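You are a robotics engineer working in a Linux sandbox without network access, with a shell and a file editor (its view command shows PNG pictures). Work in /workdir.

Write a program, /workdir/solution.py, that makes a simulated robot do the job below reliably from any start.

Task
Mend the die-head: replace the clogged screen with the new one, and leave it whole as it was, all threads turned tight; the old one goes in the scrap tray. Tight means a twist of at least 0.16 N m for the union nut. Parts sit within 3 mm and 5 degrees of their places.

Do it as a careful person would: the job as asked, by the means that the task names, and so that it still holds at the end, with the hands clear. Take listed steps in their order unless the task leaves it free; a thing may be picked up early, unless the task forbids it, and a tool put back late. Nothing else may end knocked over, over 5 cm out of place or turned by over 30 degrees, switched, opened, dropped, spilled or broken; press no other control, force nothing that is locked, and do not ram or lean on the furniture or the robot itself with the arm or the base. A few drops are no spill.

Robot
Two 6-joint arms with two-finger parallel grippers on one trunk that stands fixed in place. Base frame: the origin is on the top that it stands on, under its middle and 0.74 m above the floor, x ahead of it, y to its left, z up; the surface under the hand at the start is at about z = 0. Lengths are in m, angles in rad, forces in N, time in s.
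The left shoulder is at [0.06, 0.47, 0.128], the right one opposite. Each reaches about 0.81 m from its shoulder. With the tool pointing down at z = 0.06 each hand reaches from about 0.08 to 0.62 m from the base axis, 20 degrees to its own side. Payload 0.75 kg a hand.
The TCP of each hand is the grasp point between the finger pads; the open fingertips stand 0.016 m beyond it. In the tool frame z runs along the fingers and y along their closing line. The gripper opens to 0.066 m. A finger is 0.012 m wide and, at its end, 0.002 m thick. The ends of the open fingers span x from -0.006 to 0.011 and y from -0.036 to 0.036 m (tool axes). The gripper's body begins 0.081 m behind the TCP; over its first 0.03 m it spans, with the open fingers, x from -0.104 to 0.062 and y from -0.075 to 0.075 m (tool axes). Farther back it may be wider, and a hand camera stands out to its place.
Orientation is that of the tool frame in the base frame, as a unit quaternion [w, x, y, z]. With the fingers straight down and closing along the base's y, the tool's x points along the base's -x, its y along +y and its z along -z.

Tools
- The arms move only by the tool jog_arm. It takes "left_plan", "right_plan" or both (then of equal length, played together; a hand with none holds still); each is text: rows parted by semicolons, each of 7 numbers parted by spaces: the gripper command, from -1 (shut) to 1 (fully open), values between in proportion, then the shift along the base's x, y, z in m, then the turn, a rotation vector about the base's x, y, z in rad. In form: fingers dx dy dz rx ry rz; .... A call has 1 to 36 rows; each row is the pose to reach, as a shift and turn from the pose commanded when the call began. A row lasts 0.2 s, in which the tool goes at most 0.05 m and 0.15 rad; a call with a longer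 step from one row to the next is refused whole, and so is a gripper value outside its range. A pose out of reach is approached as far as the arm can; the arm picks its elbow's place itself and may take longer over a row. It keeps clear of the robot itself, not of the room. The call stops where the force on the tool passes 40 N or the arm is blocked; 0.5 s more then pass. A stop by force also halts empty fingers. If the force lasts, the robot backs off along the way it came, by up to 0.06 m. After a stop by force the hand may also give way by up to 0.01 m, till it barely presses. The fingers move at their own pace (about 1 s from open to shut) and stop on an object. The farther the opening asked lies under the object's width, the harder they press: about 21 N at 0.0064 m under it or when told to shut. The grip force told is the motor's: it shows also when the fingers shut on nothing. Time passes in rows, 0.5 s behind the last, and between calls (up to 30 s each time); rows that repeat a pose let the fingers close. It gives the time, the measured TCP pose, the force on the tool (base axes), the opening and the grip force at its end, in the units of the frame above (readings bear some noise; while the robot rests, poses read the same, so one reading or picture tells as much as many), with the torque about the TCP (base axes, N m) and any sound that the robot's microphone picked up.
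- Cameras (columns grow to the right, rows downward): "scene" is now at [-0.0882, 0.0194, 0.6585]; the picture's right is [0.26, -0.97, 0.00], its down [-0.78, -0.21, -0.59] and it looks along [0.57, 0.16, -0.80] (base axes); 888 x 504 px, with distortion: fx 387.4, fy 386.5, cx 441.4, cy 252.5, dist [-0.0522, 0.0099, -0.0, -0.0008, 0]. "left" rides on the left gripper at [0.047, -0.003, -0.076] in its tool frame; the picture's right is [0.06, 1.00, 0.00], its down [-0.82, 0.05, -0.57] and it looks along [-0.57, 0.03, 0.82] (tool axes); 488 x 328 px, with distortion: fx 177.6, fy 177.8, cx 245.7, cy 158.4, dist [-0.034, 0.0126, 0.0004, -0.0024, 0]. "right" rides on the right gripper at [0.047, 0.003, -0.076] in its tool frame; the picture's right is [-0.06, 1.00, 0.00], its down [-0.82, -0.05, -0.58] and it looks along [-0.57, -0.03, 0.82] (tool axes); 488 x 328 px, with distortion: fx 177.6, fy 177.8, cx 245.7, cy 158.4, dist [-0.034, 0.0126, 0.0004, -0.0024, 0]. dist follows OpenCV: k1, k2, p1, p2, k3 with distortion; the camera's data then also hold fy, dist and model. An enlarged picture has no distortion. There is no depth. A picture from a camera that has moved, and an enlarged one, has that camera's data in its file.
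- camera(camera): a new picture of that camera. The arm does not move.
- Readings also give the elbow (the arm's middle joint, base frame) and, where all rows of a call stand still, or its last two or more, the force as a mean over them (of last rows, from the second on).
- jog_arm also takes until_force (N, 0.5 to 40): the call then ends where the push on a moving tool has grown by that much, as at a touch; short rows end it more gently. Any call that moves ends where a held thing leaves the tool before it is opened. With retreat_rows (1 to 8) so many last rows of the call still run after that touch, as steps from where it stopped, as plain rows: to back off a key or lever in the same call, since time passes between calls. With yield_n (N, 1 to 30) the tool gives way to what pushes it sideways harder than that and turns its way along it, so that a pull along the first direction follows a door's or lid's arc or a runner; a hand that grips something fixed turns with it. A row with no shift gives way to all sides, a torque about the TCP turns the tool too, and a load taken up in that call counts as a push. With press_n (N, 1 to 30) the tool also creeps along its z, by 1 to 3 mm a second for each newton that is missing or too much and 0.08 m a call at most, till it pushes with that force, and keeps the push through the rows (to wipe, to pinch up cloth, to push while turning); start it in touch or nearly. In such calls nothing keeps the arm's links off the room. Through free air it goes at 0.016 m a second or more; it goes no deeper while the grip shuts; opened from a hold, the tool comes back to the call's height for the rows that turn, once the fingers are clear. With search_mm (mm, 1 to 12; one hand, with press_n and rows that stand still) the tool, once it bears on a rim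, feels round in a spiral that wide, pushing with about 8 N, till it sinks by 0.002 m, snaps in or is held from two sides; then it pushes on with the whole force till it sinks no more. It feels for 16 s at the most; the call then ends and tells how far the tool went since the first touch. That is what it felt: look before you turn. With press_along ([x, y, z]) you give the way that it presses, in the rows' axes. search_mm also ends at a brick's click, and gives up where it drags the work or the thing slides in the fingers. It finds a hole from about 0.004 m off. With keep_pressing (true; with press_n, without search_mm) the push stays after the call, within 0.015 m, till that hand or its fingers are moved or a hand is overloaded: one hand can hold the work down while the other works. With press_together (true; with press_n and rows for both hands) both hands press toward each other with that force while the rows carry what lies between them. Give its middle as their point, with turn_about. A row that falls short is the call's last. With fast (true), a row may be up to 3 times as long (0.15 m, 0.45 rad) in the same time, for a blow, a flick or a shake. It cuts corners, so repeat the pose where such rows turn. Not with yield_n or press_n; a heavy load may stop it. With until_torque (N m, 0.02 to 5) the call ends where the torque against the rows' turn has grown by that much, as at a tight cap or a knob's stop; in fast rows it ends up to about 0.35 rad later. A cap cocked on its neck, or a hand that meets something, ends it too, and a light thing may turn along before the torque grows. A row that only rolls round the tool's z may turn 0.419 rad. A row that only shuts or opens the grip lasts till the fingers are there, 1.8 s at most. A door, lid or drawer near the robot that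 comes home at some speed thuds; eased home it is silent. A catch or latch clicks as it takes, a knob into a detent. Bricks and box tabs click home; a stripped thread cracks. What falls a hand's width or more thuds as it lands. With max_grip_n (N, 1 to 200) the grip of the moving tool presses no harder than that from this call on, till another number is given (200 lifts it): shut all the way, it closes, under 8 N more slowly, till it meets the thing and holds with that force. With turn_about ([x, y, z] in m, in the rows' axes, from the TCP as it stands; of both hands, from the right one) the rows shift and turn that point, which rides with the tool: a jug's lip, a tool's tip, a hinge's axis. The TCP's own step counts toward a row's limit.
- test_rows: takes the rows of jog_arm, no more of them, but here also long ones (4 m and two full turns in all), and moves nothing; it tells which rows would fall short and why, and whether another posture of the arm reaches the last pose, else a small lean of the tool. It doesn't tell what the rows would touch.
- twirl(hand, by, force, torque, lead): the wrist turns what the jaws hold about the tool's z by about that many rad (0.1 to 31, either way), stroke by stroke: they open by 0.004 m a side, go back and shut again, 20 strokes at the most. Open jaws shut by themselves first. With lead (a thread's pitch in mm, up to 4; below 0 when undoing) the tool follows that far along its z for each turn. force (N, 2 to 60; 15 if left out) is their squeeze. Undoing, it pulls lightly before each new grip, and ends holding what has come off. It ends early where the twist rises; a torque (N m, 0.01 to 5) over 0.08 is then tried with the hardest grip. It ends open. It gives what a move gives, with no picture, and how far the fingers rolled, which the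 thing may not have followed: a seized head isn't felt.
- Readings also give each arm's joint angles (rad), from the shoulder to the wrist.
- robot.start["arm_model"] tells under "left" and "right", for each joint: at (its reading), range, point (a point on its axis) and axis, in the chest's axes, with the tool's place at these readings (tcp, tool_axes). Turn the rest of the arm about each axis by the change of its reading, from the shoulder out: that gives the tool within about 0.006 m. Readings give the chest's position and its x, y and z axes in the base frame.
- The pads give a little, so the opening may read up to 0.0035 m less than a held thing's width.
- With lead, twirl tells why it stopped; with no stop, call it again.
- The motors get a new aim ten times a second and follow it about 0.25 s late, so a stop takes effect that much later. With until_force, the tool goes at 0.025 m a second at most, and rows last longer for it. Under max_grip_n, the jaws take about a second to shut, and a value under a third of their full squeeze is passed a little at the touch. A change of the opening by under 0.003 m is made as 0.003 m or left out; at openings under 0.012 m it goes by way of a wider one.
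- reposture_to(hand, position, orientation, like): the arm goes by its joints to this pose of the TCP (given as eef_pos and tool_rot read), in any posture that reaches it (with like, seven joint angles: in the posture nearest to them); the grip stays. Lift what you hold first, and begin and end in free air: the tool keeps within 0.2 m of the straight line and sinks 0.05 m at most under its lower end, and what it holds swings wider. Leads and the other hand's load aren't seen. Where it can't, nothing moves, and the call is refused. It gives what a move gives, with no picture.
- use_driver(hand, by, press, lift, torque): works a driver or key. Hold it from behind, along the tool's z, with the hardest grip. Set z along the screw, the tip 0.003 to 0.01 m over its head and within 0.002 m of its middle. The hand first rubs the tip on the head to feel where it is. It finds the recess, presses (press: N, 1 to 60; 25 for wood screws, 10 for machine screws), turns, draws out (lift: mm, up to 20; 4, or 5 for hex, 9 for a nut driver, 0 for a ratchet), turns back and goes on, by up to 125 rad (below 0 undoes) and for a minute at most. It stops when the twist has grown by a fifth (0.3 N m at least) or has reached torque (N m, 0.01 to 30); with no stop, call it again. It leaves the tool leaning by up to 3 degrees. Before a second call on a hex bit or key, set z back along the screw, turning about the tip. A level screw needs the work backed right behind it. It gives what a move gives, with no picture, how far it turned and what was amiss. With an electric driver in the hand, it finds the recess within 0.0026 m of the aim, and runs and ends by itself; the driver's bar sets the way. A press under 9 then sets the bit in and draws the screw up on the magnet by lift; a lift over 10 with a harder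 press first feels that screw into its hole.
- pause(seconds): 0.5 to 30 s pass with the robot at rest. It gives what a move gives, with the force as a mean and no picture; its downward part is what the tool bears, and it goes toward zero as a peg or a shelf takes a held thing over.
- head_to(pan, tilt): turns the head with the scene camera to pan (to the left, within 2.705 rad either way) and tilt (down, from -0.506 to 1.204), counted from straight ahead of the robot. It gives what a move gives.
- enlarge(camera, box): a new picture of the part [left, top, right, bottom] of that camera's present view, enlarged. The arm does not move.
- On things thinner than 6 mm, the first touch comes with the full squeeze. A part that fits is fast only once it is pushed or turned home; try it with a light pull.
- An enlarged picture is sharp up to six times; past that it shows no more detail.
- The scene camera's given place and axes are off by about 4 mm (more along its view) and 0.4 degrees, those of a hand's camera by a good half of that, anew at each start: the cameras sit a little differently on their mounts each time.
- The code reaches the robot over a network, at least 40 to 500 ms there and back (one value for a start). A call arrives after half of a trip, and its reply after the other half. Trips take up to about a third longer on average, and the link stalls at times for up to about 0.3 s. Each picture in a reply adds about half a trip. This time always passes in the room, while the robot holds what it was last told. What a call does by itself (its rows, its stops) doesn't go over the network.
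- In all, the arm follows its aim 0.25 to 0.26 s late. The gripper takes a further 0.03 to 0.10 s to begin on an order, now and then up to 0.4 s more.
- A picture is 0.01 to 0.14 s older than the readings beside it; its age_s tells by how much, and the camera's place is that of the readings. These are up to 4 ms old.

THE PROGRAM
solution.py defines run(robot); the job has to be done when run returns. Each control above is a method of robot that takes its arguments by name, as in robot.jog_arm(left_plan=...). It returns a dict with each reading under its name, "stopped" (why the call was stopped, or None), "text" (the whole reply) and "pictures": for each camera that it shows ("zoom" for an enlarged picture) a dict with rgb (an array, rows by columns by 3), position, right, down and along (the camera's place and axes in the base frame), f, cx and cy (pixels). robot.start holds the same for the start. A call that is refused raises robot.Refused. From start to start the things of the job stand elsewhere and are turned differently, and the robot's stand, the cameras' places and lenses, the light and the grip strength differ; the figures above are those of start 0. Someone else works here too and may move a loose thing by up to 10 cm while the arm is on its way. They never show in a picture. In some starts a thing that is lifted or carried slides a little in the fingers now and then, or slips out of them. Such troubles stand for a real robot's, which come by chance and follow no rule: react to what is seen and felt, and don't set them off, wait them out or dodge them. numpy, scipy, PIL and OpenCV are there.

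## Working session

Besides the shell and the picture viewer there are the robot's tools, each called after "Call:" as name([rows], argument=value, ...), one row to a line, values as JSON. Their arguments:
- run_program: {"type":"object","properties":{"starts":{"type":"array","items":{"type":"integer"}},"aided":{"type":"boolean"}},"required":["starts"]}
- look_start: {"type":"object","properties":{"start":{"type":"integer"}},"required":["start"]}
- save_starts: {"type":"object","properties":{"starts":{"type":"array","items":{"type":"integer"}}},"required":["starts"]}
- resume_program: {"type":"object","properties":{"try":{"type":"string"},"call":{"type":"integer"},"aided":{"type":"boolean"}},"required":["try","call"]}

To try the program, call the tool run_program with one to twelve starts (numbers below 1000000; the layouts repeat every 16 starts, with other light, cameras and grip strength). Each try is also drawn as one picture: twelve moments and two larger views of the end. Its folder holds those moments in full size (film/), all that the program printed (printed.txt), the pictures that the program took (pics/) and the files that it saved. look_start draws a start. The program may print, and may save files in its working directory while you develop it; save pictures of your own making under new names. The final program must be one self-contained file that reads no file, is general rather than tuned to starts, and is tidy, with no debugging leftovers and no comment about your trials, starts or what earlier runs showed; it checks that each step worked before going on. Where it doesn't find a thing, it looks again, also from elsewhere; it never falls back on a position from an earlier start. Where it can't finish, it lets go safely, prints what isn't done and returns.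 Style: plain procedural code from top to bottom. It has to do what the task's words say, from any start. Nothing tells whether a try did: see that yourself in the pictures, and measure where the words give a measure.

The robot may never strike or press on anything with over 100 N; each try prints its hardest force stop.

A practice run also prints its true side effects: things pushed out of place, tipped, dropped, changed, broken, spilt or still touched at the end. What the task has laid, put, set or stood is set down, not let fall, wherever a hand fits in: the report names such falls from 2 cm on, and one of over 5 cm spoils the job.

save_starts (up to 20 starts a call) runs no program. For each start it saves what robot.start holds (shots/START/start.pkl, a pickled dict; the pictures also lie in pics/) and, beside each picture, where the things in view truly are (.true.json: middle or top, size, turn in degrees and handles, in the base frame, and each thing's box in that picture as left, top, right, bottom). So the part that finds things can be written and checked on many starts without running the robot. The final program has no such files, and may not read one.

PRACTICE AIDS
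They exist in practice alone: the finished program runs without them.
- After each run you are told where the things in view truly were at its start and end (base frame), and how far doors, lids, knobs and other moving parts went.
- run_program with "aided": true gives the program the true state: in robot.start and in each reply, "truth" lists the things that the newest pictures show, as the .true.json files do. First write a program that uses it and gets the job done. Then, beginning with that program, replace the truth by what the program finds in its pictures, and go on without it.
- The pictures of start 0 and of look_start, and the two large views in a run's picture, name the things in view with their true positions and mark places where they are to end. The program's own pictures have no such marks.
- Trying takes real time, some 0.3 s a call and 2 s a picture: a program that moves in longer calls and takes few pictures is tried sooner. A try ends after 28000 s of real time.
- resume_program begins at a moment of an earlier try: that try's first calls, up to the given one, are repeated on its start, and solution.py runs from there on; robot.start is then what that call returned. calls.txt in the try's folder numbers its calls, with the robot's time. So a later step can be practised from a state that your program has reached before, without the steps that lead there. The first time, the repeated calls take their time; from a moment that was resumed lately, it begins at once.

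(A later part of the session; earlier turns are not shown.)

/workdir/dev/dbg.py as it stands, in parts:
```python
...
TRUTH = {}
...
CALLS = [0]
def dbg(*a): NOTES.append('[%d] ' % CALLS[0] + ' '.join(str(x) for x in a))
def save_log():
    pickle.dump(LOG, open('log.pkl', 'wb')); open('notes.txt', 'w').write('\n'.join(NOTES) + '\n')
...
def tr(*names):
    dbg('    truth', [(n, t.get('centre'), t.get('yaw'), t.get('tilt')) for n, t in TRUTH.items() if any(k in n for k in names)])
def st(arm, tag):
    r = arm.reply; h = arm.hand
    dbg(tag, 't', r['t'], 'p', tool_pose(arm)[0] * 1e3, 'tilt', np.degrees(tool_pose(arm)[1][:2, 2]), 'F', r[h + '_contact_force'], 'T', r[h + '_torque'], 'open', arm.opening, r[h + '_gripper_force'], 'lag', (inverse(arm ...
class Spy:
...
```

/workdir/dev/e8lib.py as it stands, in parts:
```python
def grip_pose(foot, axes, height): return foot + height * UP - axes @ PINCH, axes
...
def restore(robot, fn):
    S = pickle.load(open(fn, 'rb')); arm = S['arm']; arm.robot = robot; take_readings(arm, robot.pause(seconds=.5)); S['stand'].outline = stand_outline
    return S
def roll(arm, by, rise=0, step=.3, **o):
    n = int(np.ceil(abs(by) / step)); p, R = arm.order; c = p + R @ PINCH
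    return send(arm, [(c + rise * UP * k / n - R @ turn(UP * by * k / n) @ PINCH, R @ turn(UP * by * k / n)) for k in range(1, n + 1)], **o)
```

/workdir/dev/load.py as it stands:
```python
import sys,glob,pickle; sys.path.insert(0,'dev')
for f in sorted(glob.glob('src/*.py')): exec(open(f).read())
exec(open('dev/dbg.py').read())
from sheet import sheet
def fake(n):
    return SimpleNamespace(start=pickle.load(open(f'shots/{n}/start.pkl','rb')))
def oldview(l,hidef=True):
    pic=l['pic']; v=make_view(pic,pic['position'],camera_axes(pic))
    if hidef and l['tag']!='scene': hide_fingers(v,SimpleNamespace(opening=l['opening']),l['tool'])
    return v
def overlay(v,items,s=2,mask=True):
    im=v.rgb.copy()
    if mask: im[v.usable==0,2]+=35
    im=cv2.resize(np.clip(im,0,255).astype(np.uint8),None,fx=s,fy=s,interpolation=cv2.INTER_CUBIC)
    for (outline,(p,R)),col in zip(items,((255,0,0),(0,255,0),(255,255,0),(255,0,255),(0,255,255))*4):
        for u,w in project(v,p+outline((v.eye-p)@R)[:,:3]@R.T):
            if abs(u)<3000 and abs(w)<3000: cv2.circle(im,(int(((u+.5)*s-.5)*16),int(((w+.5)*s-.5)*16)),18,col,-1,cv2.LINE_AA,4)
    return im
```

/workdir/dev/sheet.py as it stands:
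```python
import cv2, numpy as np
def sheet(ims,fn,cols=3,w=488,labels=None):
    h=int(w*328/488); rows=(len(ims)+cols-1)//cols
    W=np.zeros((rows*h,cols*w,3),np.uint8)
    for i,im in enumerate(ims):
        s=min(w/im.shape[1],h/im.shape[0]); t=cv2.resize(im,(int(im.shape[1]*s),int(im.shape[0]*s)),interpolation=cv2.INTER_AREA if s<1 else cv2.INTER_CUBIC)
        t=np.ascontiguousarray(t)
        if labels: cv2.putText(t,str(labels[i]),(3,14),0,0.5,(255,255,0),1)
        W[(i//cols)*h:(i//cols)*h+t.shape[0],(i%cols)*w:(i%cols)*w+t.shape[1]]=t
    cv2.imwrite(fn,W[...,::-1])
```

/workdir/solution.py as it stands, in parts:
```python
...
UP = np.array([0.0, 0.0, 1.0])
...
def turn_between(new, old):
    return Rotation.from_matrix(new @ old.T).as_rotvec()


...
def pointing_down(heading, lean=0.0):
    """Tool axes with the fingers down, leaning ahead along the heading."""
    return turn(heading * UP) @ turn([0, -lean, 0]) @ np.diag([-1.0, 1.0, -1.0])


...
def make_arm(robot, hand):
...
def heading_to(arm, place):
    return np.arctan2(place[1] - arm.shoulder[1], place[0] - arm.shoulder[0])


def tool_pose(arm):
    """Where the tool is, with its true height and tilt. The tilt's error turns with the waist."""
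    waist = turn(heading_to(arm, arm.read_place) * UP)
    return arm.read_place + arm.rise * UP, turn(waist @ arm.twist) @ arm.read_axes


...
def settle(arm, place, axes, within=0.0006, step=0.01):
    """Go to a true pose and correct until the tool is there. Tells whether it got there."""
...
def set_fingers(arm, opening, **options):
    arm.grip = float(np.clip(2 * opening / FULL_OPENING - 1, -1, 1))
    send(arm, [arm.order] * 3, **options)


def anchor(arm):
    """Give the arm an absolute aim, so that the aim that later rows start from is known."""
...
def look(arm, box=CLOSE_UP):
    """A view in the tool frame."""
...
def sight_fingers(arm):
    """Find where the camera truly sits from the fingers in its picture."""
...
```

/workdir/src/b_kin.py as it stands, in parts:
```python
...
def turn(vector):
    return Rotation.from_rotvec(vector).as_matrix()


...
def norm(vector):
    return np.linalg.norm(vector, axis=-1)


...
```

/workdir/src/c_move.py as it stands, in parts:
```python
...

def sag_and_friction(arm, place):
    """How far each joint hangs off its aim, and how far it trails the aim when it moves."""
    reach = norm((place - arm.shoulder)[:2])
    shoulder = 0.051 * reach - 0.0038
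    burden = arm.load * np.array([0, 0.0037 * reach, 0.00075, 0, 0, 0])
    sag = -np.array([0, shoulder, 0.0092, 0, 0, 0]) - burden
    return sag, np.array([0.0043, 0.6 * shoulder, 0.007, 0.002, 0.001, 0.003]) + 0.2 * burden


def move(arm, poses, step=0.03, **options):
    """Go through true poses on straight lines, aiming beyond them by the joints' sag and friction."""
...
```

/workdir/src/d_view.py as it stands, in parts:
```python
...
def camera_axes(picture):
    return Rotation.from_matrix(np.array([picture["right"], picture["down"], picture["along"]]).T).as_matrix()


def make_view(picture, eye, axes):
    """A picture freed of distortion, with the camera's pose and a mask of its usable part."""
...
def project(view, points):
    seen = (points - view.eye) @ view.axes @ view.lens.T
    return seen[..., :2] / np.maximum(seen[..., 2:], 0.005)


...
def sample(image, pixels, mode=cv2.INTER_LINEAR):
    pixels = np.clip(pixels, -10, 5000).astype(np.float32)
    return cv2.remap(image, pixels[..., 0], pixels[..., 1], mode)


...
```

```bash
cd /workdir
cat > dev/e11.py <<'E'
def run(robot):
    robot = Spy(robot); CALLS[0] = 485
    S = restore(robot, '/workdir/runs/015_start2/five.pkl'); arm, stand, nut = S['arm'], S['stand'], S['nut']
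    try:
        anchor(arm); nut.place = stand.place + .022 * UP; R0 = pointing_down(heading_to(arm, stand.place))
        for h in (.13, .095, .07):
            settle(arm, *grip_pose(stand.place, R0, h), .001); look(arm); look(arm, None)
        set_fingers(arm, 0)
        for j in range(20):
            roll(arm, .04, 0, .02); r = arm.reply; dbg(j, 'q %.3f' % arm.q[5], r['left_torque'], r['left_contact_force'], arm.opening)
            if j % 3 == 2: look(arm); tr('nut', 'stand')
        set_fingers(arm, 1); settle(arm, *grip_pose(stand.place, R0, h), .001); set_fingers(arm, 0)
        for j in range(14):
            roll(arm, -.05, 0, .02); r = arm.reply; dbg(j, 'q %.3f' % arm.q[5], r['left_torque'], r['left_contact_force'], arm.opening)
            if j % 3 == 2: look(arm); tr('nut', 'stand')
    finally: save_log()
E
cat src/*.py dev/dbg.py dev/e8lib.py dev/e11.py > solution.py; python3 -c "import solution"; tail -1 runs/015_start2/calls.txt
```

```text
485 767.6 s jog_arm
```

Call:
resume_program(try="015_start2", call=485, aided=true)

```text
start 2: the program ran to its end; ended at 848 s after 59 calls; force stops 0; side effects: dh nut is still touched; picture: runs/016_start2/film.png
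truly, at the start (base frame, m): die head stand middle [0.44, 0.249, 0.02], turned 49.0 degrees; new screen middle [0.438, -0.222, 0.015], turned 7.0 degrees; strand die middle [0.44, 0.249, 0.083], turned 49.0 degrees; union nut middle [0.44, 0.249, 0.053], turned 49.0 degrees; scrap tray top [0.477, 0.007, 0.004], turned -131.0 degrees; die head leaflet middle [0.191, 0.109, 0.133], turned 93.0 degrees; scrap tray middle [0.477, 0.007, 0.006], turned -131.0 degrees; spares tray middle [0.489, -0.246, 0.006], turned 96.0 degrees
truly, at the end (base frame, m): die head stand middle [0.438, 0.25, 0.02], turned 49.0 degrees; new screen middle [0.438, -0.222, 0.015], turned 7.0 degrees; strand die middle [0.439, 0.25, 0.083], turned 46.0 degrees; union nut middle [0.438, 0.25, 0.054], turned -162.0 degrees; scrap tray top [0.477, 0.007, 0.004], turned -131.0 degrees; die head leaflet middle [0.191, 0.109, 0.133], turned 93.0 degrees; scrap tray middle [0.477, 0.007, 0.006], turned -131.0 degrees; spares tray middle [0.489, -0.246, 0.006], turned 96.0 degrees
```

```bash
cd /workdir && cat runs/016_start2/notes.txt | cut -c1-200
```

```text
[488]    settle [0.3 0.1 0.3]
[491]    settle [-0.  -0.  -1.6]
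[494]    settle [-0.5 -0.8 -1.1]
[498] 0 q -0.072 [0.14, 0.18, 0.59] [3.3, -4.2, 8.1] 0.0549
[499] 1 q -0.108 [0.03, 0.23, 0.61] [1.4, -2.8, 6.5] 0.0549
[500] 2 q -0.154 [0.09, -0.14, 0.52] [-0.3, -2.4, 2.7] 0.0549
[501]     truth [('die head stand', [0.438, 0.25, 0.02], 49.0, 0), ('union nut', [0.438, 0.25, 0.053], 162.0, 0)]
[502] 3 q -0.194 [0.05, -0.14, 0.48] [-2.6, -0.1, 3.1] 0.0546
[503] 4 q -0.250 [-0.03, -0.11, 0.22] [1.1, -3.1, 6.0] 0.0543
[504] 5 q -0.279 [-0.04, -0.02, 0.46] [-1.6, -0.3, 5.1] 0.0543
[505]     truth [('die head stand', [0.438, 0.25, 0.02], 49.0, 0), ('union nut', [0.438, 0.25, 0.053], 162.0, 0)]
[506] 6 q -0.312 [0.18, 0.2, 0.69] [1.0, -3.9, 7.0] 0.0543
[507] 7 q -0.344 [0.07, 0.08, 0.86] [2.5, -3.9, 4.3] 0.0543
[508] 8 q -0.386 [0.0, 0.07, 0.71] [2.5, -3.8, 4.1] 0.0546
[509]     truth [('die head stand', [0.438, 0.25, 0.02], 49.0, 0), ('union nut', [0.438, 0.25, 0.053], 162.0, 0)]
[510] 9 q -0.426 [-0.04, 0.02, 0.7] [-0.9, -2.2, 5.2] 0.0546
[511] 10 q -0.469 [-0.06, -0.01, 0.61] [-1.5, -1.8, 2.8] 0.0546
[512] 11 q -0.511 [-0.12, 0.03, 0.41] [-1.7, -1.1, 3.3] 0.0546
[513]     truth [('die head stand', [0.438, 0.25, 0.02], 49.0, 0), ('union nut', [0.438, 0.25, 0.053], 162.0, 0)]
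[514] 12 q -0.560 [0.12, 0.18, 0.3] [5.2, -4.2, 6.8] 0.0543
[515] 13 q -0.586 [-0.06, 0.2, 0.56] [2.6, -3.4, 4.7] 0.054
[516] 14 q -0.627 [0.22, 0.08, 0.77] [5.0, -5.4, 4.2] 0.0543
[517]     truth [('die head stand', [0.438, 0.25, 0.02], 49.0, 0), ('union nut', [0.438, 0.25, 0.053], 162.0, 0)]
[518] 15 q -0.660 [-0.07, -0.07, 0.87] [1.8, -3.5, 3.0] 0.0546
[519] 16 q -0.705 [0.05, -0.03, 0.67] [0.3, -2.1, 2.3] 0.0546
[520] 17 q -0.752 [0.14, 0.07, 0.59] [-0.8, -2.1, 4.7] 0.0549
[521]     truth [('die head stand', [0.438, 0.25, 0.02], 49.0, 0), ('union nut', [0.438, 0.25, 0.053], 162.0, 0)]
[522] 18 q -0.794 [0.1, 0.02, 0.55] [0.9, -2.5, 3.8] 0.0546
[523] 19 q -0.833 [-0.08, 0.04, 0.42] [-1.3, -1.4, 3.5] 0.0546
[525]    settle [ 0.5 -0.3  1.1]
[527] 0 q -0.017 [-0.2, 0.01, -0.38] [-6.3, 3.2, 0.2] 0.0546
[528] 1 q 0.033 [0.06, 0.2, -0.29] [-1.8, 0.7, -0.2] 0.0543
[529] 2 q 0.080 [0.06, 0.2, -0.46] [-1.2, -0.5, 0.6] 0.0543
[530]     truth [('die head stand', [0.438, 0.25, 0.02], 49.0, 0), ('union nut', [0.438, 0.25, 0.053], 166.0, 0)]
[531] 3 q 0.127 [0.03, 0.12, -0.42] [-1.4, 0.8, 1.3] 0.0543
[532] 4 q 0.180 [0.01, 0.22, -0.45] [2.2, -0.5, 1.8] 0.0543
[533] 5 q 0.236 [-0.01, 0.18, -0.4] [3.6, -0.9, 3.2] 0.0543
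[534]     truth [('die head stand', [0.438, 0.25, 0.02], 49.0, 0), ('union nut', [0.438, 0.25, 0.053], 175.0, 0)]
[535] 6 q 0.281 [0.01, -0.04, -0.31] [-1.5, 1.4, 2.5] 0.0543
[536] 7 q 0.333 [-0.04, -0.04, -0.29] [1.2, -0.9, 2.6] 0.0543
[537] 8 q 0.379 [-0.04, -0.18, -0.23] [-2.2, 1.4, 1.3] 0.0543
[538]     truth [('die head stand', [0.438, 0.25, 0.02], 49.0, 0), ('union nut', [0.438, 0.25, 0.054], -177.0, 0)]
[539] 9 q 0.440 [-0.48, -0.06, -0.15] [-6.5, 1.9, -0.2] 0.0543
[540] 10 q 0.485 [-0.01, -0.04, -0.19] [2.2, -1.9, 3.6] 0.0543
[541] 11 q 0.532 [0.05, -0.04, -0.16] [1.0, -1.1, 1.6] 0.0543
[542]     truth [('die head stand', [0.438, 0.25, 0.02], 49.0, 0), ('union nut', [0.438, 0.25, 0.054], -168.0, 0)]
[543] 12 q 0.585 [0.1, -0.01, -0.16] [1.8, -1.7, 3.2] 0.0543
[544] 13 q 0.635 [-0.04, -0.17, -0.19] [-3.6, 0.2, 0.5] 0.0543
```

Call:
save_starts(starts=[16,17,18,19,20,21,22,23,24,25,26,27,28,29,30,31,45,61,77,93])

```text
shots/16: start.pkl, pics/000_scene.true.json, pics/000_right.true.json, pics/000_left.true.json
shots/17: start.pkl, pics/000_scene.true.json, pics/000_right.true.json, pics/000_left.true.json
shots/18: start.pkl, pics/000_scene.true.json, pics/000_right.true.json, pics/000_left.true.json
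shots/19: start.pkl, pics/000_scene.true.json, pics/000_right.true.json, pics/000_left.true.json
shots/20: start.pkl, pics/000_scene.true.json, pics/000_right.true.json, pics/000_left.true.json
shots/21: start.pkl, pics/000_scene.true.json, pics/000_right.true.json, pics/000_left.true.json
shots/22: start.pkl, pics/000_scene.true.json, pics/000_right.true.json, pics/000_left.true.json
shots/23: start.pkl, pics/000_scene.true.json, pics/000_right.true.json, pics/000_left.true.json
shots/24: start.pkl, pics/000_scene.true.json, pics/000_right.true.json, pics/000_left.true.json
shots/25: start.pkl, pics/000_scene.true.json, pics/000_right.true.json, pics/000_left.true.json
shots/26: start.pkl, pics/000_scene.true.json, pics/000_right.true.json, pics/000_left.true.json
shots/27: start.pkl, pics/000_scene.true.json, pics/000_right.true.json, pics/000_left.true.json
shots/28: start.pkl, pics/000_scene.true.json, pics/000_right.true.json, pics/000_left.true.json
shots/29: start.pkl, pics/000_scene.true.json, pics/000_right.true.json, pics/000_left.true.json
shots/30: start.pkl, pics/000_scene.true.json, pics/000_right.true.json, pics/000_left.true.json
shots/31: start.pkl, pics/000_scene.true.json, pics/000_right.true.json, pics/000_left.true.json
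shots/45: start.pkl, pics/000_scene.true.json, pics/000_right.true.json, pics/000_left.true.json
shots/61: start.pkl, pics/000_scene.true.json, pics/000_right.true.json, pics/000_left.true.json
shots/77: start.pkl, pics/000_scene.true.json, pics/000_right.true.json, pics/000_left.true.json
shots/93: start.pkl, pics/000_scene.true.json, pics/000_right.true.json, pics/000_left.true.json
```

Call:
save_starts(starts=[32,33,34,35,36,37,38,39,40,41,42,43,44,46,47,48,49,50,51,52])

```text
shots/32: start.pkl, pics/000_scene.true.json, pics/000_right.true.json, pics/000_left.true.json
shots/33: start.pkl, pics/000_scene.true.json, pics/000_right.true.json, pics/000_left.true.json
shots/34: start.pkl, pics/000_scene.true.json, pics/000_right.true.json, pics/000_left.true.json
shots/35: start.pkl, pics/000_scene.true.json, pics/000_right.true.json, pics/000_left.true.json
shots/36: start.pkl, pics/000_scene.true.json, pics/000_right.true.json, pics/000_left.true.json
shots/37: start.pkl, pics/000_scene.true.json, pics/000_right.true.json, pics/000_left.true.json
shots/38: start.pkl, pics/000_scene.true.json, pics/000_right.true.json, pics/000_left.true.json
shots/39: start.pkl, pics/000_scene.true.json, pics/000_right.true.json, pics/000_left.true.json
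shots/40: start.pkl, pics/000_scene.true.json, pics/000_right.true.json, pics/000_left.true.json
shots/41: start.pkl, pics/000_scene.true.json, pics/000_right.true.json, pics/000_left.true.json
shots/42: start.pkl, pics/000_scene.true.json, pics/000_right.true.json, pics/000_left.true.json
shots/43: start.pkl, pics/000_scene.true.json, pics/000_right.true.json, pics/000_left.true.json
shots/44: start.pkl, pics/000_scene.true.json, pics/000_right.true.json, pics/000_left.true.json
shots/46: start.pkl, pics/000_scene.true.json, pics/000_right.true.json, pics/000_left.true.json
shots/47: start.pkl, pics/000_scene.true.json, pics/000_right.true.json, pics/000_left.true.json
shots/48: start.pkl, pics/000_scene.true.json, pics/000_right.true.json, pics/000_left.true.json
shots/49: start.pkl, pics/000_scene.true.json, pics/000_right.true.json, pics/000_left.true.json
shots/50: start.pkl, pics/000_scene.true.json, pics/000_right.true.json, pics/000_left.true.json
shots/51: start.pkl, pics/000_scene.true.json, pics/000_right.true.json, pics/000_left.true.json
shots/52: start.pkl, pics/000_scene.true.json, pics/000_right.true.json, pics/000_left.true.json
```

```bash
cd /workdir && cat >> dev/load.py <<'E'
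import json
def truth(n):
    T={}
    for f in glob.glob(f'shots/{n}/pics/*.true.json'):
        d=json.load(open(f)); d=d if isinstance(d,list) else d.get('things',d)
        for t in d:
            if 'centre' in t: T[t['name']]=t
    return T
SHOTS=sorted(int(f.split('/')[1]) for f in glob.glob('shots/*'))
E
python3 - <<'E'
exec(open('dev/load.py').read())
np.set_printoptions(precision=3)
for n in sorted(SHOTS,key=lambda n:(n%16,n)):
    T=truth(n); s=fake(n).start
    if n%16 in(0,3,13) or n<16: print(n,*[str(T[k]['centre'][:2])+'%d'%T[k]['yaw'] if k in T else None for k in('die head stand','scrap tray','new screen','die head leaflet')],np.array(s['left_eef_pos']),np.array(s['right_eef_pos']),s['head pan, tilt'])
ns=[13,29,45,61,16,19,21,23,26,33,40,47]
sheet([fake(n).start['pictures']['scene']['rgb'] for n in ns],'my/a.png',3,640,ns)
E
```

```text
0 [0.523, 0.289]82 [0.53, -0.018]-139 [0.583, -0.304]-24 [0.197, 0.076]96 [0.189 0.704 0.299] [ 0.286 -0.023  0.231] [0.264, 0.934]
16 [0.522, 0.29]82 [0.53, -0.018]-139 [0.583, -0.303]-24 [0.197, 0.076]96 [0.381 0.279 0.233] [ 0.395 -0.469  0.202] [0.291, 0.819]
32 [0.522, 0.29]82 None [0.583, -0.303]-24 None [0.189 0.705 0.309] [ 0.395 -0.469  0.203] [0.03, 0.73]
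48 [0.522, 0.29]82 None [0.583, -0.303]-24 [0.197, 0.076]96 [0.324 0.265 0.285] [ 0.395 -0.469  0.202] [0.11, 0.778]
1 [0.497, 0.202]69 [0.577, -0.031]70 [0.608, -0.293]-160 [0.203, 0.026]99 [0.356 0.218 0.233] [ 0.349 -0.041  0.231] [-0.239, 0.997]
2 [0.44, 0.249]49 [0.477, 0.007]-131 [0.438, -0.222]7 [0.191, 0.109]93 [0.279 0.313 0.358] [ 0.286 -0.014  0.231] [0.082, 0.862]
3 [0.537, 0.226]112 [0.568, 0.01]-74 None [0.201, 0.08]82 [0.396 0.338 0.234] [ 0.285 -0.025  0.231] [0.026, 0.651]
19 [0.537, 0.226]112 [0.568, 0.01]-74 [0.627, -0.277]-18 [0.201, 0.08]82 [0.341 0.242 0.265] [ 0.34  -0.088  0.232] [0.246, 0.86]
35 [0.537, 0.226]112 [0.568, 0.01]-74 [0.627, -0.277]-18 [0.201, 0.08]82 [0.326 0.299 0.234] [ 0.286 -0.025  0.259] [0.091, 0.775]
51 [0.537, 0.226]112 [0.568, 0.011]-74 [0.628, -0.276]-18 [0.201, 0.08]82 [0.355 0.22  0.234] [ 0.286 -0.019  0.231] [0.105, 0.913]
4 [0.557, 0.259]72 [0.574, 0.019]143 [0.565, -0.187]-78 [0.206, 0.019]93 [0.302 0.291 0.315] [ 0.286 -0.025  0.231] [0.072, 0.824]
5 [0.566, 0.267]119 [0.541, 0.013]115 [0.535, -0.197]68 [0.215, 0.103]99 [0.344 0.324 0.289] [ 0.286 -0.028  0.231] [-0.093, 0.714]
6 [0.451, 0.231]114 [0.546, -0.035]88 [0.497, -0.313]-97 [0.193, -0.047]84 [0.251 0.78  0.266] [ 0.287 -0.01   0.231] [-0.021, 0.923]
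7 [0.464, 0.301]119 [0.45, 0.043]87 [0.557, -0.224]-93 [0.208, 0.106]86 [0.275 0.315 0.332] [ 0.287 -0.004  0.231] [0.211, 1.04]
8 [0.451, 0.244]89 [0.515, 0.027]-104 [0.57, -0.236]-62 [0.224, 0.069]101 [0.302 0.29  0.33 ] [ 0.283 -0.046  0.269] [0.15, 0.785]
9 [0.422, 0.257]86 [0.496, 0.015]159 [0.512, -0.3]-87 [0.208, 0.015]89 [0.281 0.216 0.299] [ 0.287 -0.021  0.231] [0.026, 0.759]
10 [0.416, 0.205]113 [0.528, -0.019]68 [0.417, -0.283]3 [0.158, -0.061]90 [0.288 0.206 0.308] [ 0.347 -0.056  0.231] [0.265, 0.738]
11 [0.468, 0.244]125 [0.493, -0.012]165 [0.572, -0.274]111 [0.191, 0.014]92 [0.319 0.271 0.271] [ 0.286 -0.02   0.231] [0.129, 0.951]
12 [0.494, 0.258]122 [0.515, -0.002]-149 [0.445, -0.255]20 [0.217, -0.044]100 [0.348 0.285 0.269] [ 0.287 -0.003  0.233] [-0.012, 0.99]
13 [0.067, 0.247]90 None [0.062, -0.144]-104 None [0.289 0.426 0.316] [ 0.395 -0.469  0.203] [0.311, 1.201]
29 [0.067, 0.247]90 [0.183, 0.058]-92 [0.062, -0.144]-104 None [0.261 0.328 0.344] [ 0.395 -0.47   0.203] [0.391, 1.201]
45 [0.067, 0.247]90 [0.183, 0.058]-92 [0.062, -0.144]-104 None [0.317 0.353 0.259] [ 0.395 -0.469  0.203] [0.246, 1.201]
61 [0.067, 0.247]90 None [0.062, -0.144]-104 None [0.324 0.465 0.3  ] [ 0.395 -0.47   0.203] [0.358, 1.194]
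77 [0.067, 0.247]90 None [0.062, -0.144]-104 None [0.345 0.402 0.308] [ 0.395 -0.469  0.202] [-0.04, 1.126]
93 [0.067, 0.247]90 [0.183, 0.058]-92 [0.062, -0.144]-104 None [0.279 0.391 0.281] [ 0.395 -0.47   0.203] [0.658, 1.201]
14 [0.479, 0.271]93 [0.461, 0.04]-135 [0.43, -0.204]80 [0.198, 0.047]88 [0.37  0.374 0.234] [ 0.395 -0.47   0.203] [-0.182, 1.068]
15 [0.484, 0.22]87 [0.485, -0.002]-125 [0.422, -0.235]-39 [0.187, -0.004]92 [0.355 0.306 0.234] [ 0.286 -0.022  0.231] [0.232, 0.763]
```

View /workdir/my/a.png

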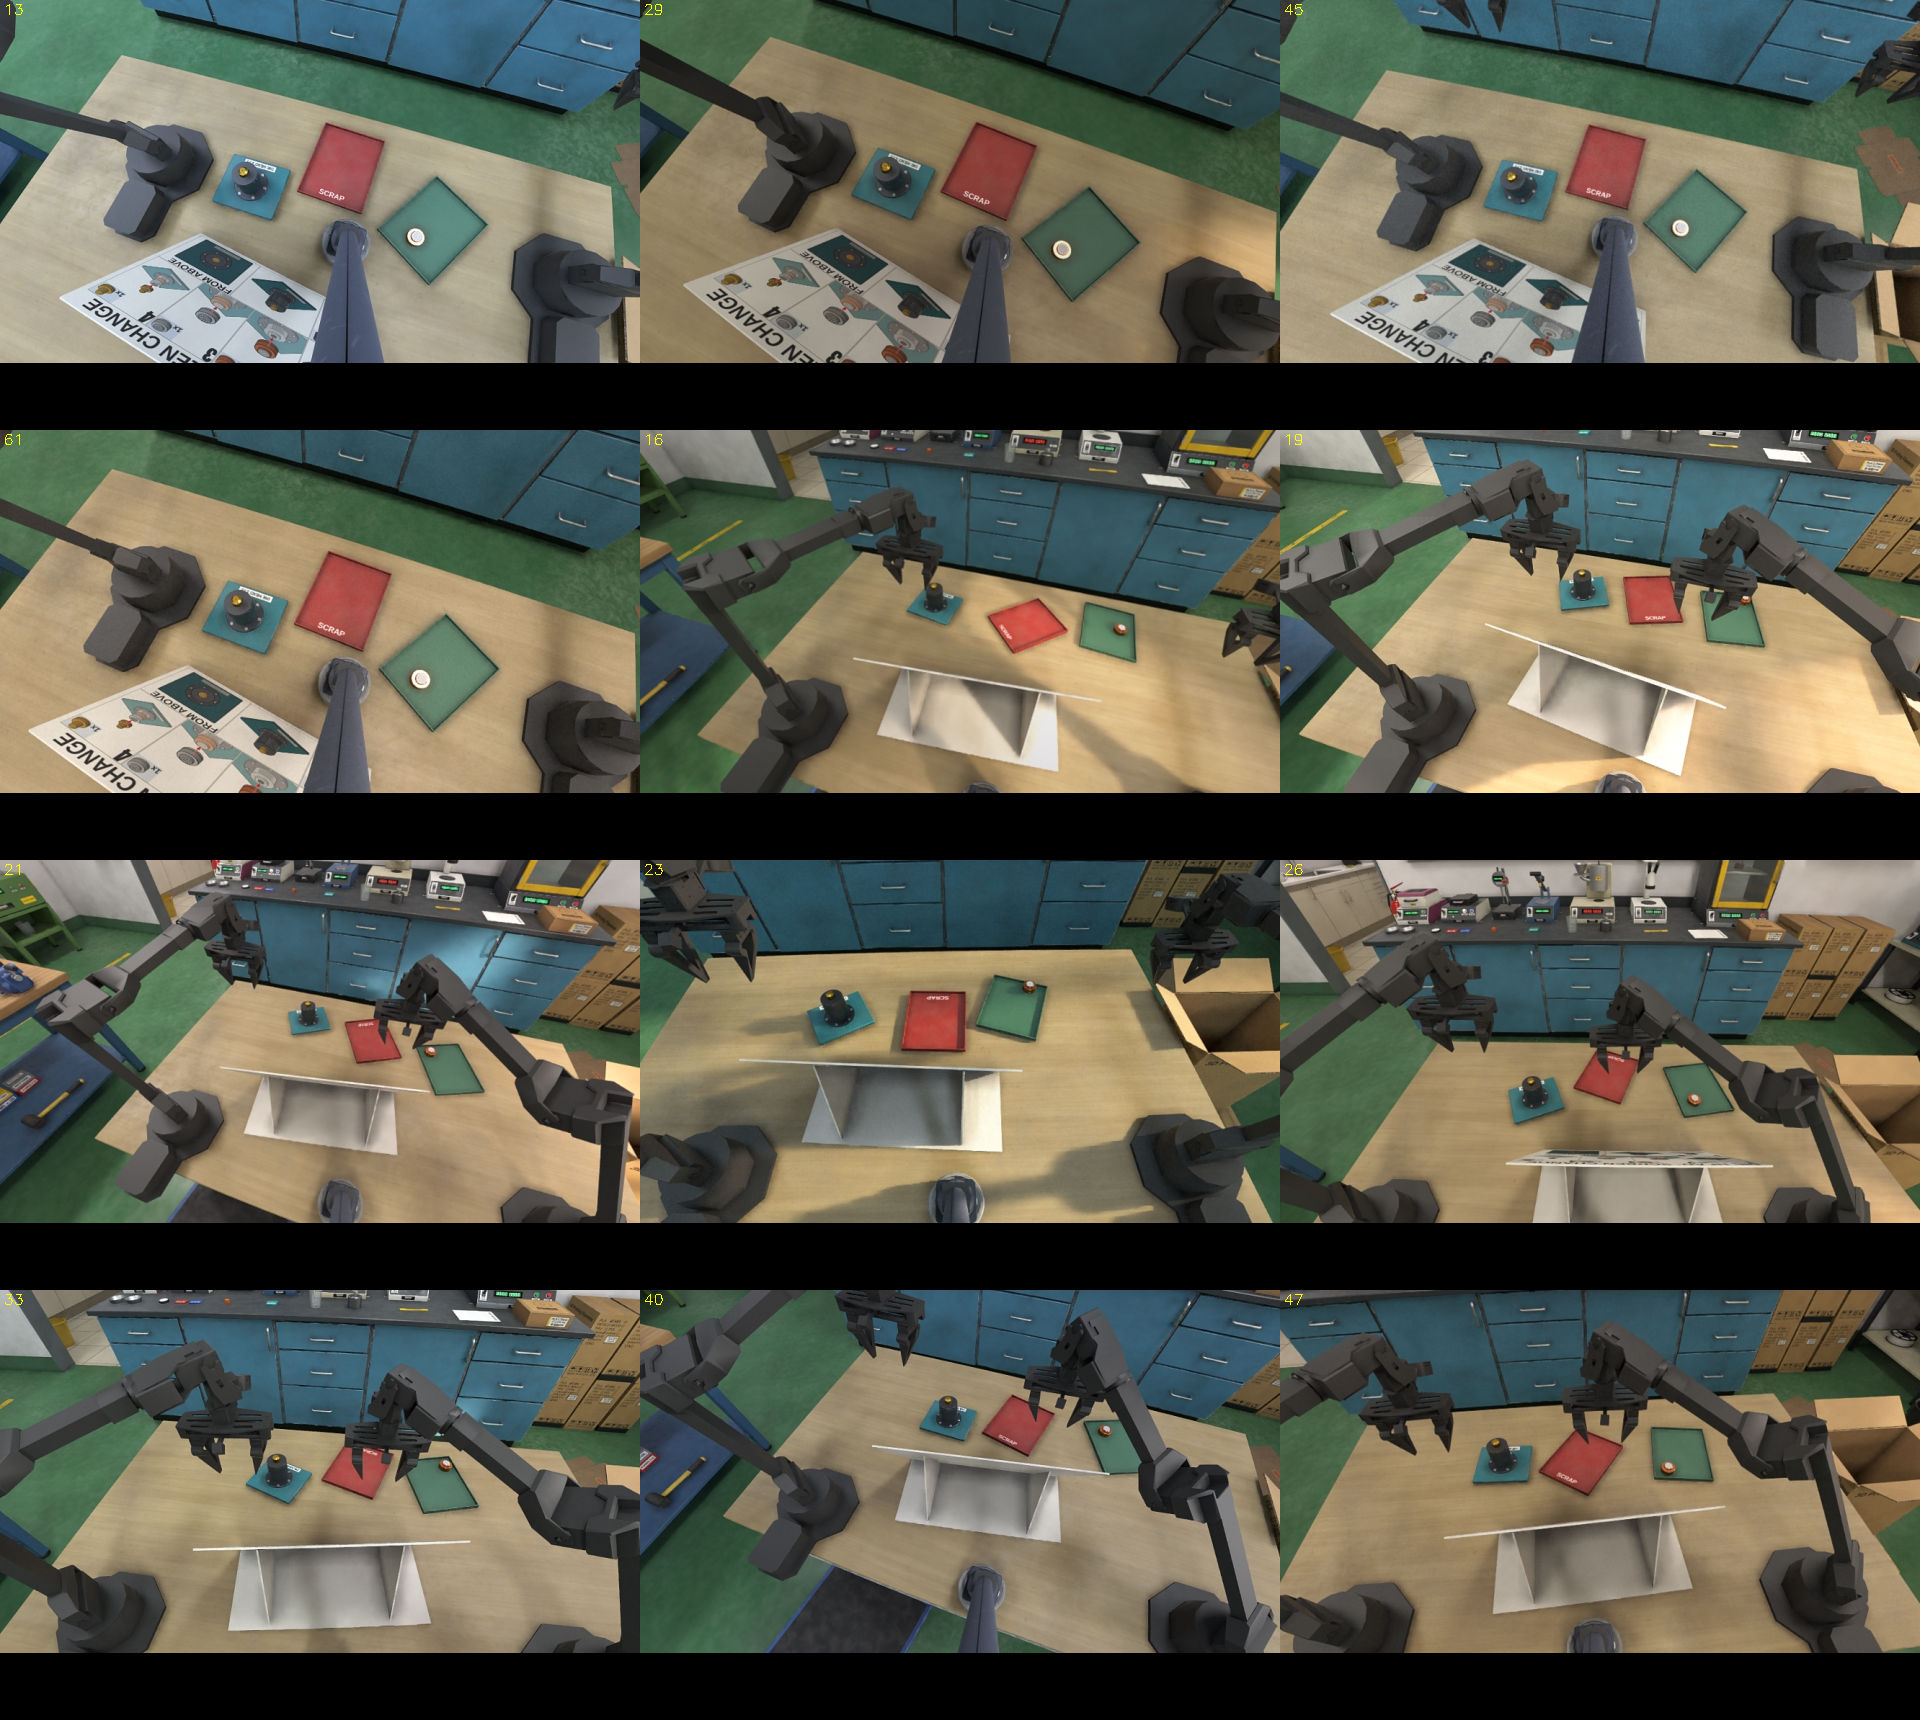

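```bash
cd /workdir && cat > dev/t2.py <<'E'
exec(open('dev/load.py').read())
np.set_printoptions(precision=2)
im=np.full((900,1400,3),255,np.uint8); rng=np.random.default_rng(0); W=[]
TT={}
for n in SHOTS: TT.setdefault(n%16,{}).update(truth(n))
pickle.dump(TT,open('dev/layouts.pkl','wb'))
S={}
for n in SHOTS:
    T=TT[n%16]; pic=fake(n).start['pictures']['scene']; v=make_view(pic,pic['position'],camera_axes(pic))
    def col(P): return np.log(sample(v.rgb,project(v,P)[None])[0]+8)
    def on(k,a,b,z,y0=0):
        t=T[k]; u=rng.uniform(-1,1,(60,3))*[a,b,0]+[0,y0,z]; u=u[norm(u[:,:2])>.055] if 'stand' in k else u
        return u@turn(np.radians(t['yaw'])*UP).T+np.r_[t['centre'][:2],0]
    tab=col(rng.uniform([.0,-.36,0],[.3 if n%16==13 else .7,.36,0],(400,3))); ok=(tab[:,0]>tab[:,1])&(tab[:,1]>tab[:,2]+.1); w=np.median(tab[ok],0); W.append([w[0]-w[1],w[2]-w[1],np.exp(w[1])])
    sets=[('table',tab[:150],(200,150,50))]
    for k,a,b,z,c in(('die head stand',.07,.06,.012,(0,150,255)),('scrap tray',.07,.09,.004,(255,0,0)),('spares tray',.07,.09,.004,(0,180,0)),('die head leaflet',.16,.08,.002,(0,0,0))):
        if k in T: sets.append((k,col(on(k,a,b,z)),c))
    for k,C,c in sets:
        C=C-w; S.setdefault(k,[]).append(np.median(np.c_[C[:,0]-C[:,1],C[:,2]-C[:,1],C[:,1]],0))
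        for r,g,b in C:
            if max(r,g,b)>-.7: cv2.circle(im,(int(700+(r-g)*500),int(700-(b-g)*800)),1,c,-1)
for x in np.arange(-1.25,1.3,.25): cv2.putText(im,'%.2f'%x,(int(690+x*500),890),0,.4,(0,0,0))
for y in np.arange(-.2,.9,.1): cv2.putText(im,'%.1f'%y,(0,int(703-y*800)),0,.4,(0,0,0))
cv2.imwrite('my/a.png',im[...,::-1]); print(np.percentile(W,[0,10,50,90,100],axis=0))
for k in S: print(k,np.percentile(S[k],[5,50,95],axis=0).T.round(2).tolist())
print(TT[13])
E
python3 dev/t2.py
```

```text
[[  0.03  -0.35 128.88]
 [  0.07  -0.32 142.2 ]
 [  0.12  -0.28 159.61]
 [  0.18  -0.22 187.24]
 [  0.21  -0.14 201.78]]
table [[-0.09, -0.01, -0.0], [0.02, 0.05, 0.18], [-0.29, -0.08, -0.02]]
die head stand [[-0.71, -0.65, -0.55], [0.28, 0.31, 0.33], [-0.34, -0.22, -0.14]]
scrap tray [[0.02, 0.59, 0.67], [0.17, 0.2, 0.22], [-1.03, -0.65, -0.57]]
spares tray [[-0.52, -0.43, -0.33], [0.05, 0.08, 0.1], [-0.37, -0.17, -0.06]]
die head leaflet [[-0.13, -0.09, -0.08], [0.17, 0.2, 0.27], [-0.45, -0.11, 0.04]]
{'die head stand': {'name': 'die head stand', 'centre': [0.067, 0.247, 0.02], 'size': [0.15, 0.13, 0.039], 'yaw': 90.0, 'tilt': 0, 'foot_top_z': [0.0, 0.039]}, 'new screen': {'name': 'new screen', 'centre': [0.062, -0.144, 0.015], 'size': [0.038, 0.038, 0.021], 'yaw': -104.0, 'tilt': 0, 'foot_top_z': [0.004, 0.025]}, 'strand die': {'name': 'strand die', 'centre': [0.067, 0.247, 0.083], 'size': [0.038, 0.038, 0.034], 'yaw': 90.0, 'tilt': 0, 'foot_top_z': [0.066, 0.1]}, 'union nut': {'name': 'union nut', 'centre': [0.067, 0.247, 0.053], 'size': [0.055, 0.055, 0.062], 'yaw': 90.0, 'tilt': 0, 'foot_top_z': [0.022, 0.084]}, 'scrap tray': {'name': 'scrap tray', 'centre': [0.183, 0.058, 0.006], 'size': [0.16, 0.2, 0.012], 'yaw': -92.0, 'tilt': 0, 'foot_top_z': [0.0, 0.012], 'box':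 [-24, -22, 101, 60]}}
```

View /workdir/my/a.png

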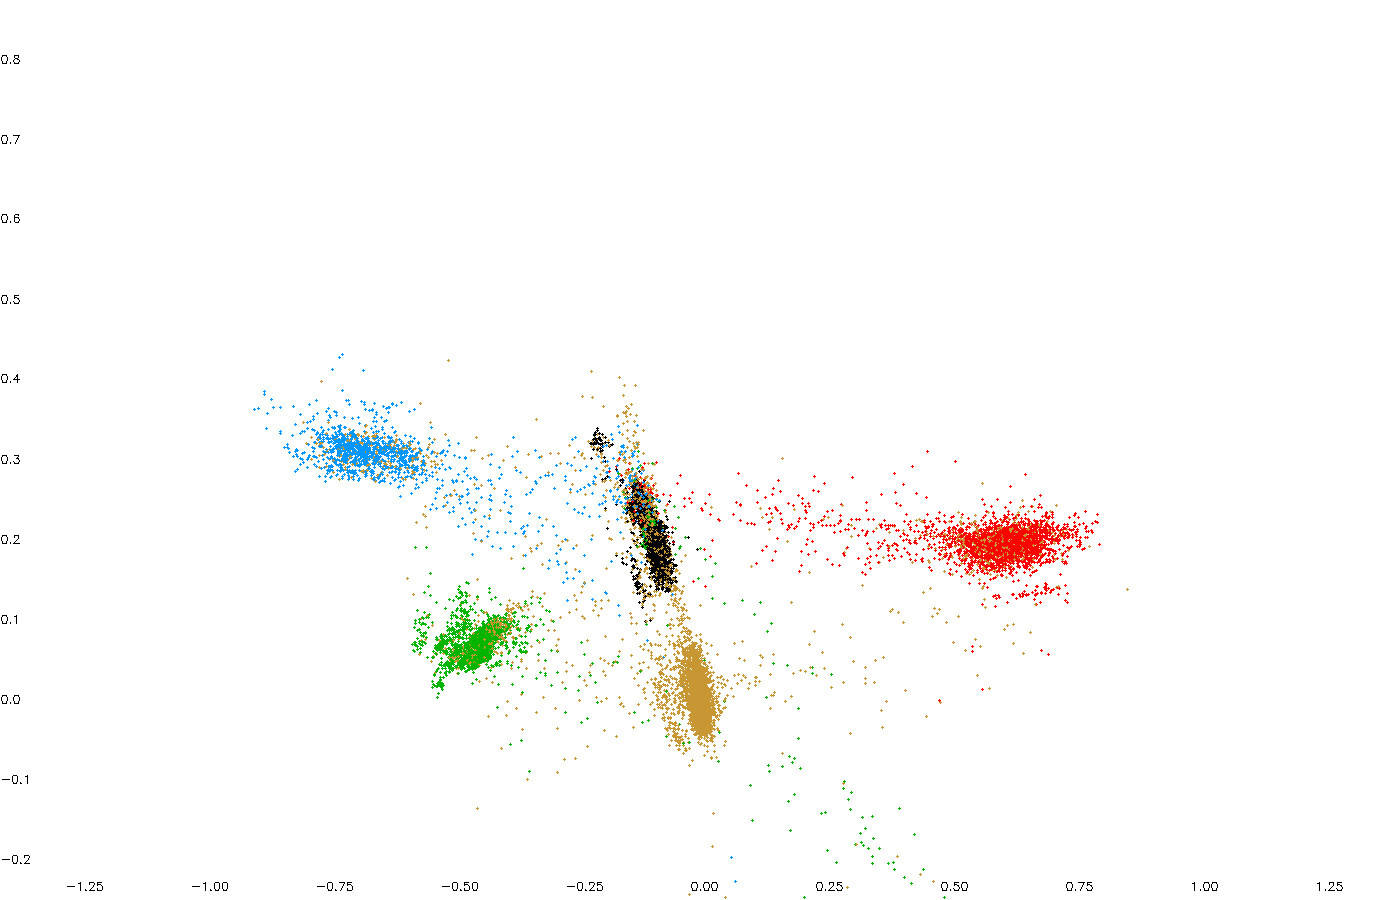

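```bash
cd /workdir && python3 - <<'E'
s=open('src/c_move.py').read()
s=s.replace('''def sag_and_friction(''','''def arc(arm, start, end, count=8):
    """Poses on the way from one pose to another that swings round the shoulder, the first left out."""
    swing = heading_to(arm, end[0]) - heading_to(arm, start[0])
    back = turn(-swing * UP)
    shift, tilt = arm.shoulder + back @ (end[0] - arm.shoulder) - start[0], turn_between(back @ end[1], start[1])
    poses = []
    for share in np.arange(1, count + 1) / count:
        waist = turn(share * swing * UP)
        poses.append((arm.shoulder + waist @ (start[0] + share * shift - arm.shoulder), waist @ turn(share * tilt) @ start[1]))
    return poses


def sag_and_friction(''')
open('src/c_move.py','w').write(s)
E
cat > dev/e12.py <<'E'
def run(robot):
    robot = Spy(robot); out = {}
    try:
        for hand, side in (('left', 1), ('right', -1)):
            arm = make_arm(robot, hand); anchor(arm); h = .3 * side
            move(arm, arc(arm, tool_pose(arm), (arm.shoulder * [1, 1, 0] + turn(h * UP) @ [.26, 0, .22], pointing_down(h))))
            sight_fingers(arm); st(arm, 'rest')
        robot.head_to(pan=0, tilt=1.15); pic = robot.camera(camera='scene')['pictures']['scene']; out['scene'] = dict(pic)
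        v = make_view(pic, pic['position'], camera_axes(pic)); u, w = project(v, np.array(TRUTH['spares tray' if 'spares tray' in TRUTH else 'new screen']['centre']))
        out['zoom'] = dict(robot.enlarge(camera='scene', box=[int(u - 111), int(w - 63), int(u + 111), int(w + 63)])['pictures']['zoom']); out['truth'] = dict(TRUTH)
        pickle.dump(out, open('out.pkl', 'wb'))
    finally: save_log()
E
cat src/*.py dev/dbg.py dev/e12.py > solution.py; python3 -c "import solution"
```

```text
(no output)
```

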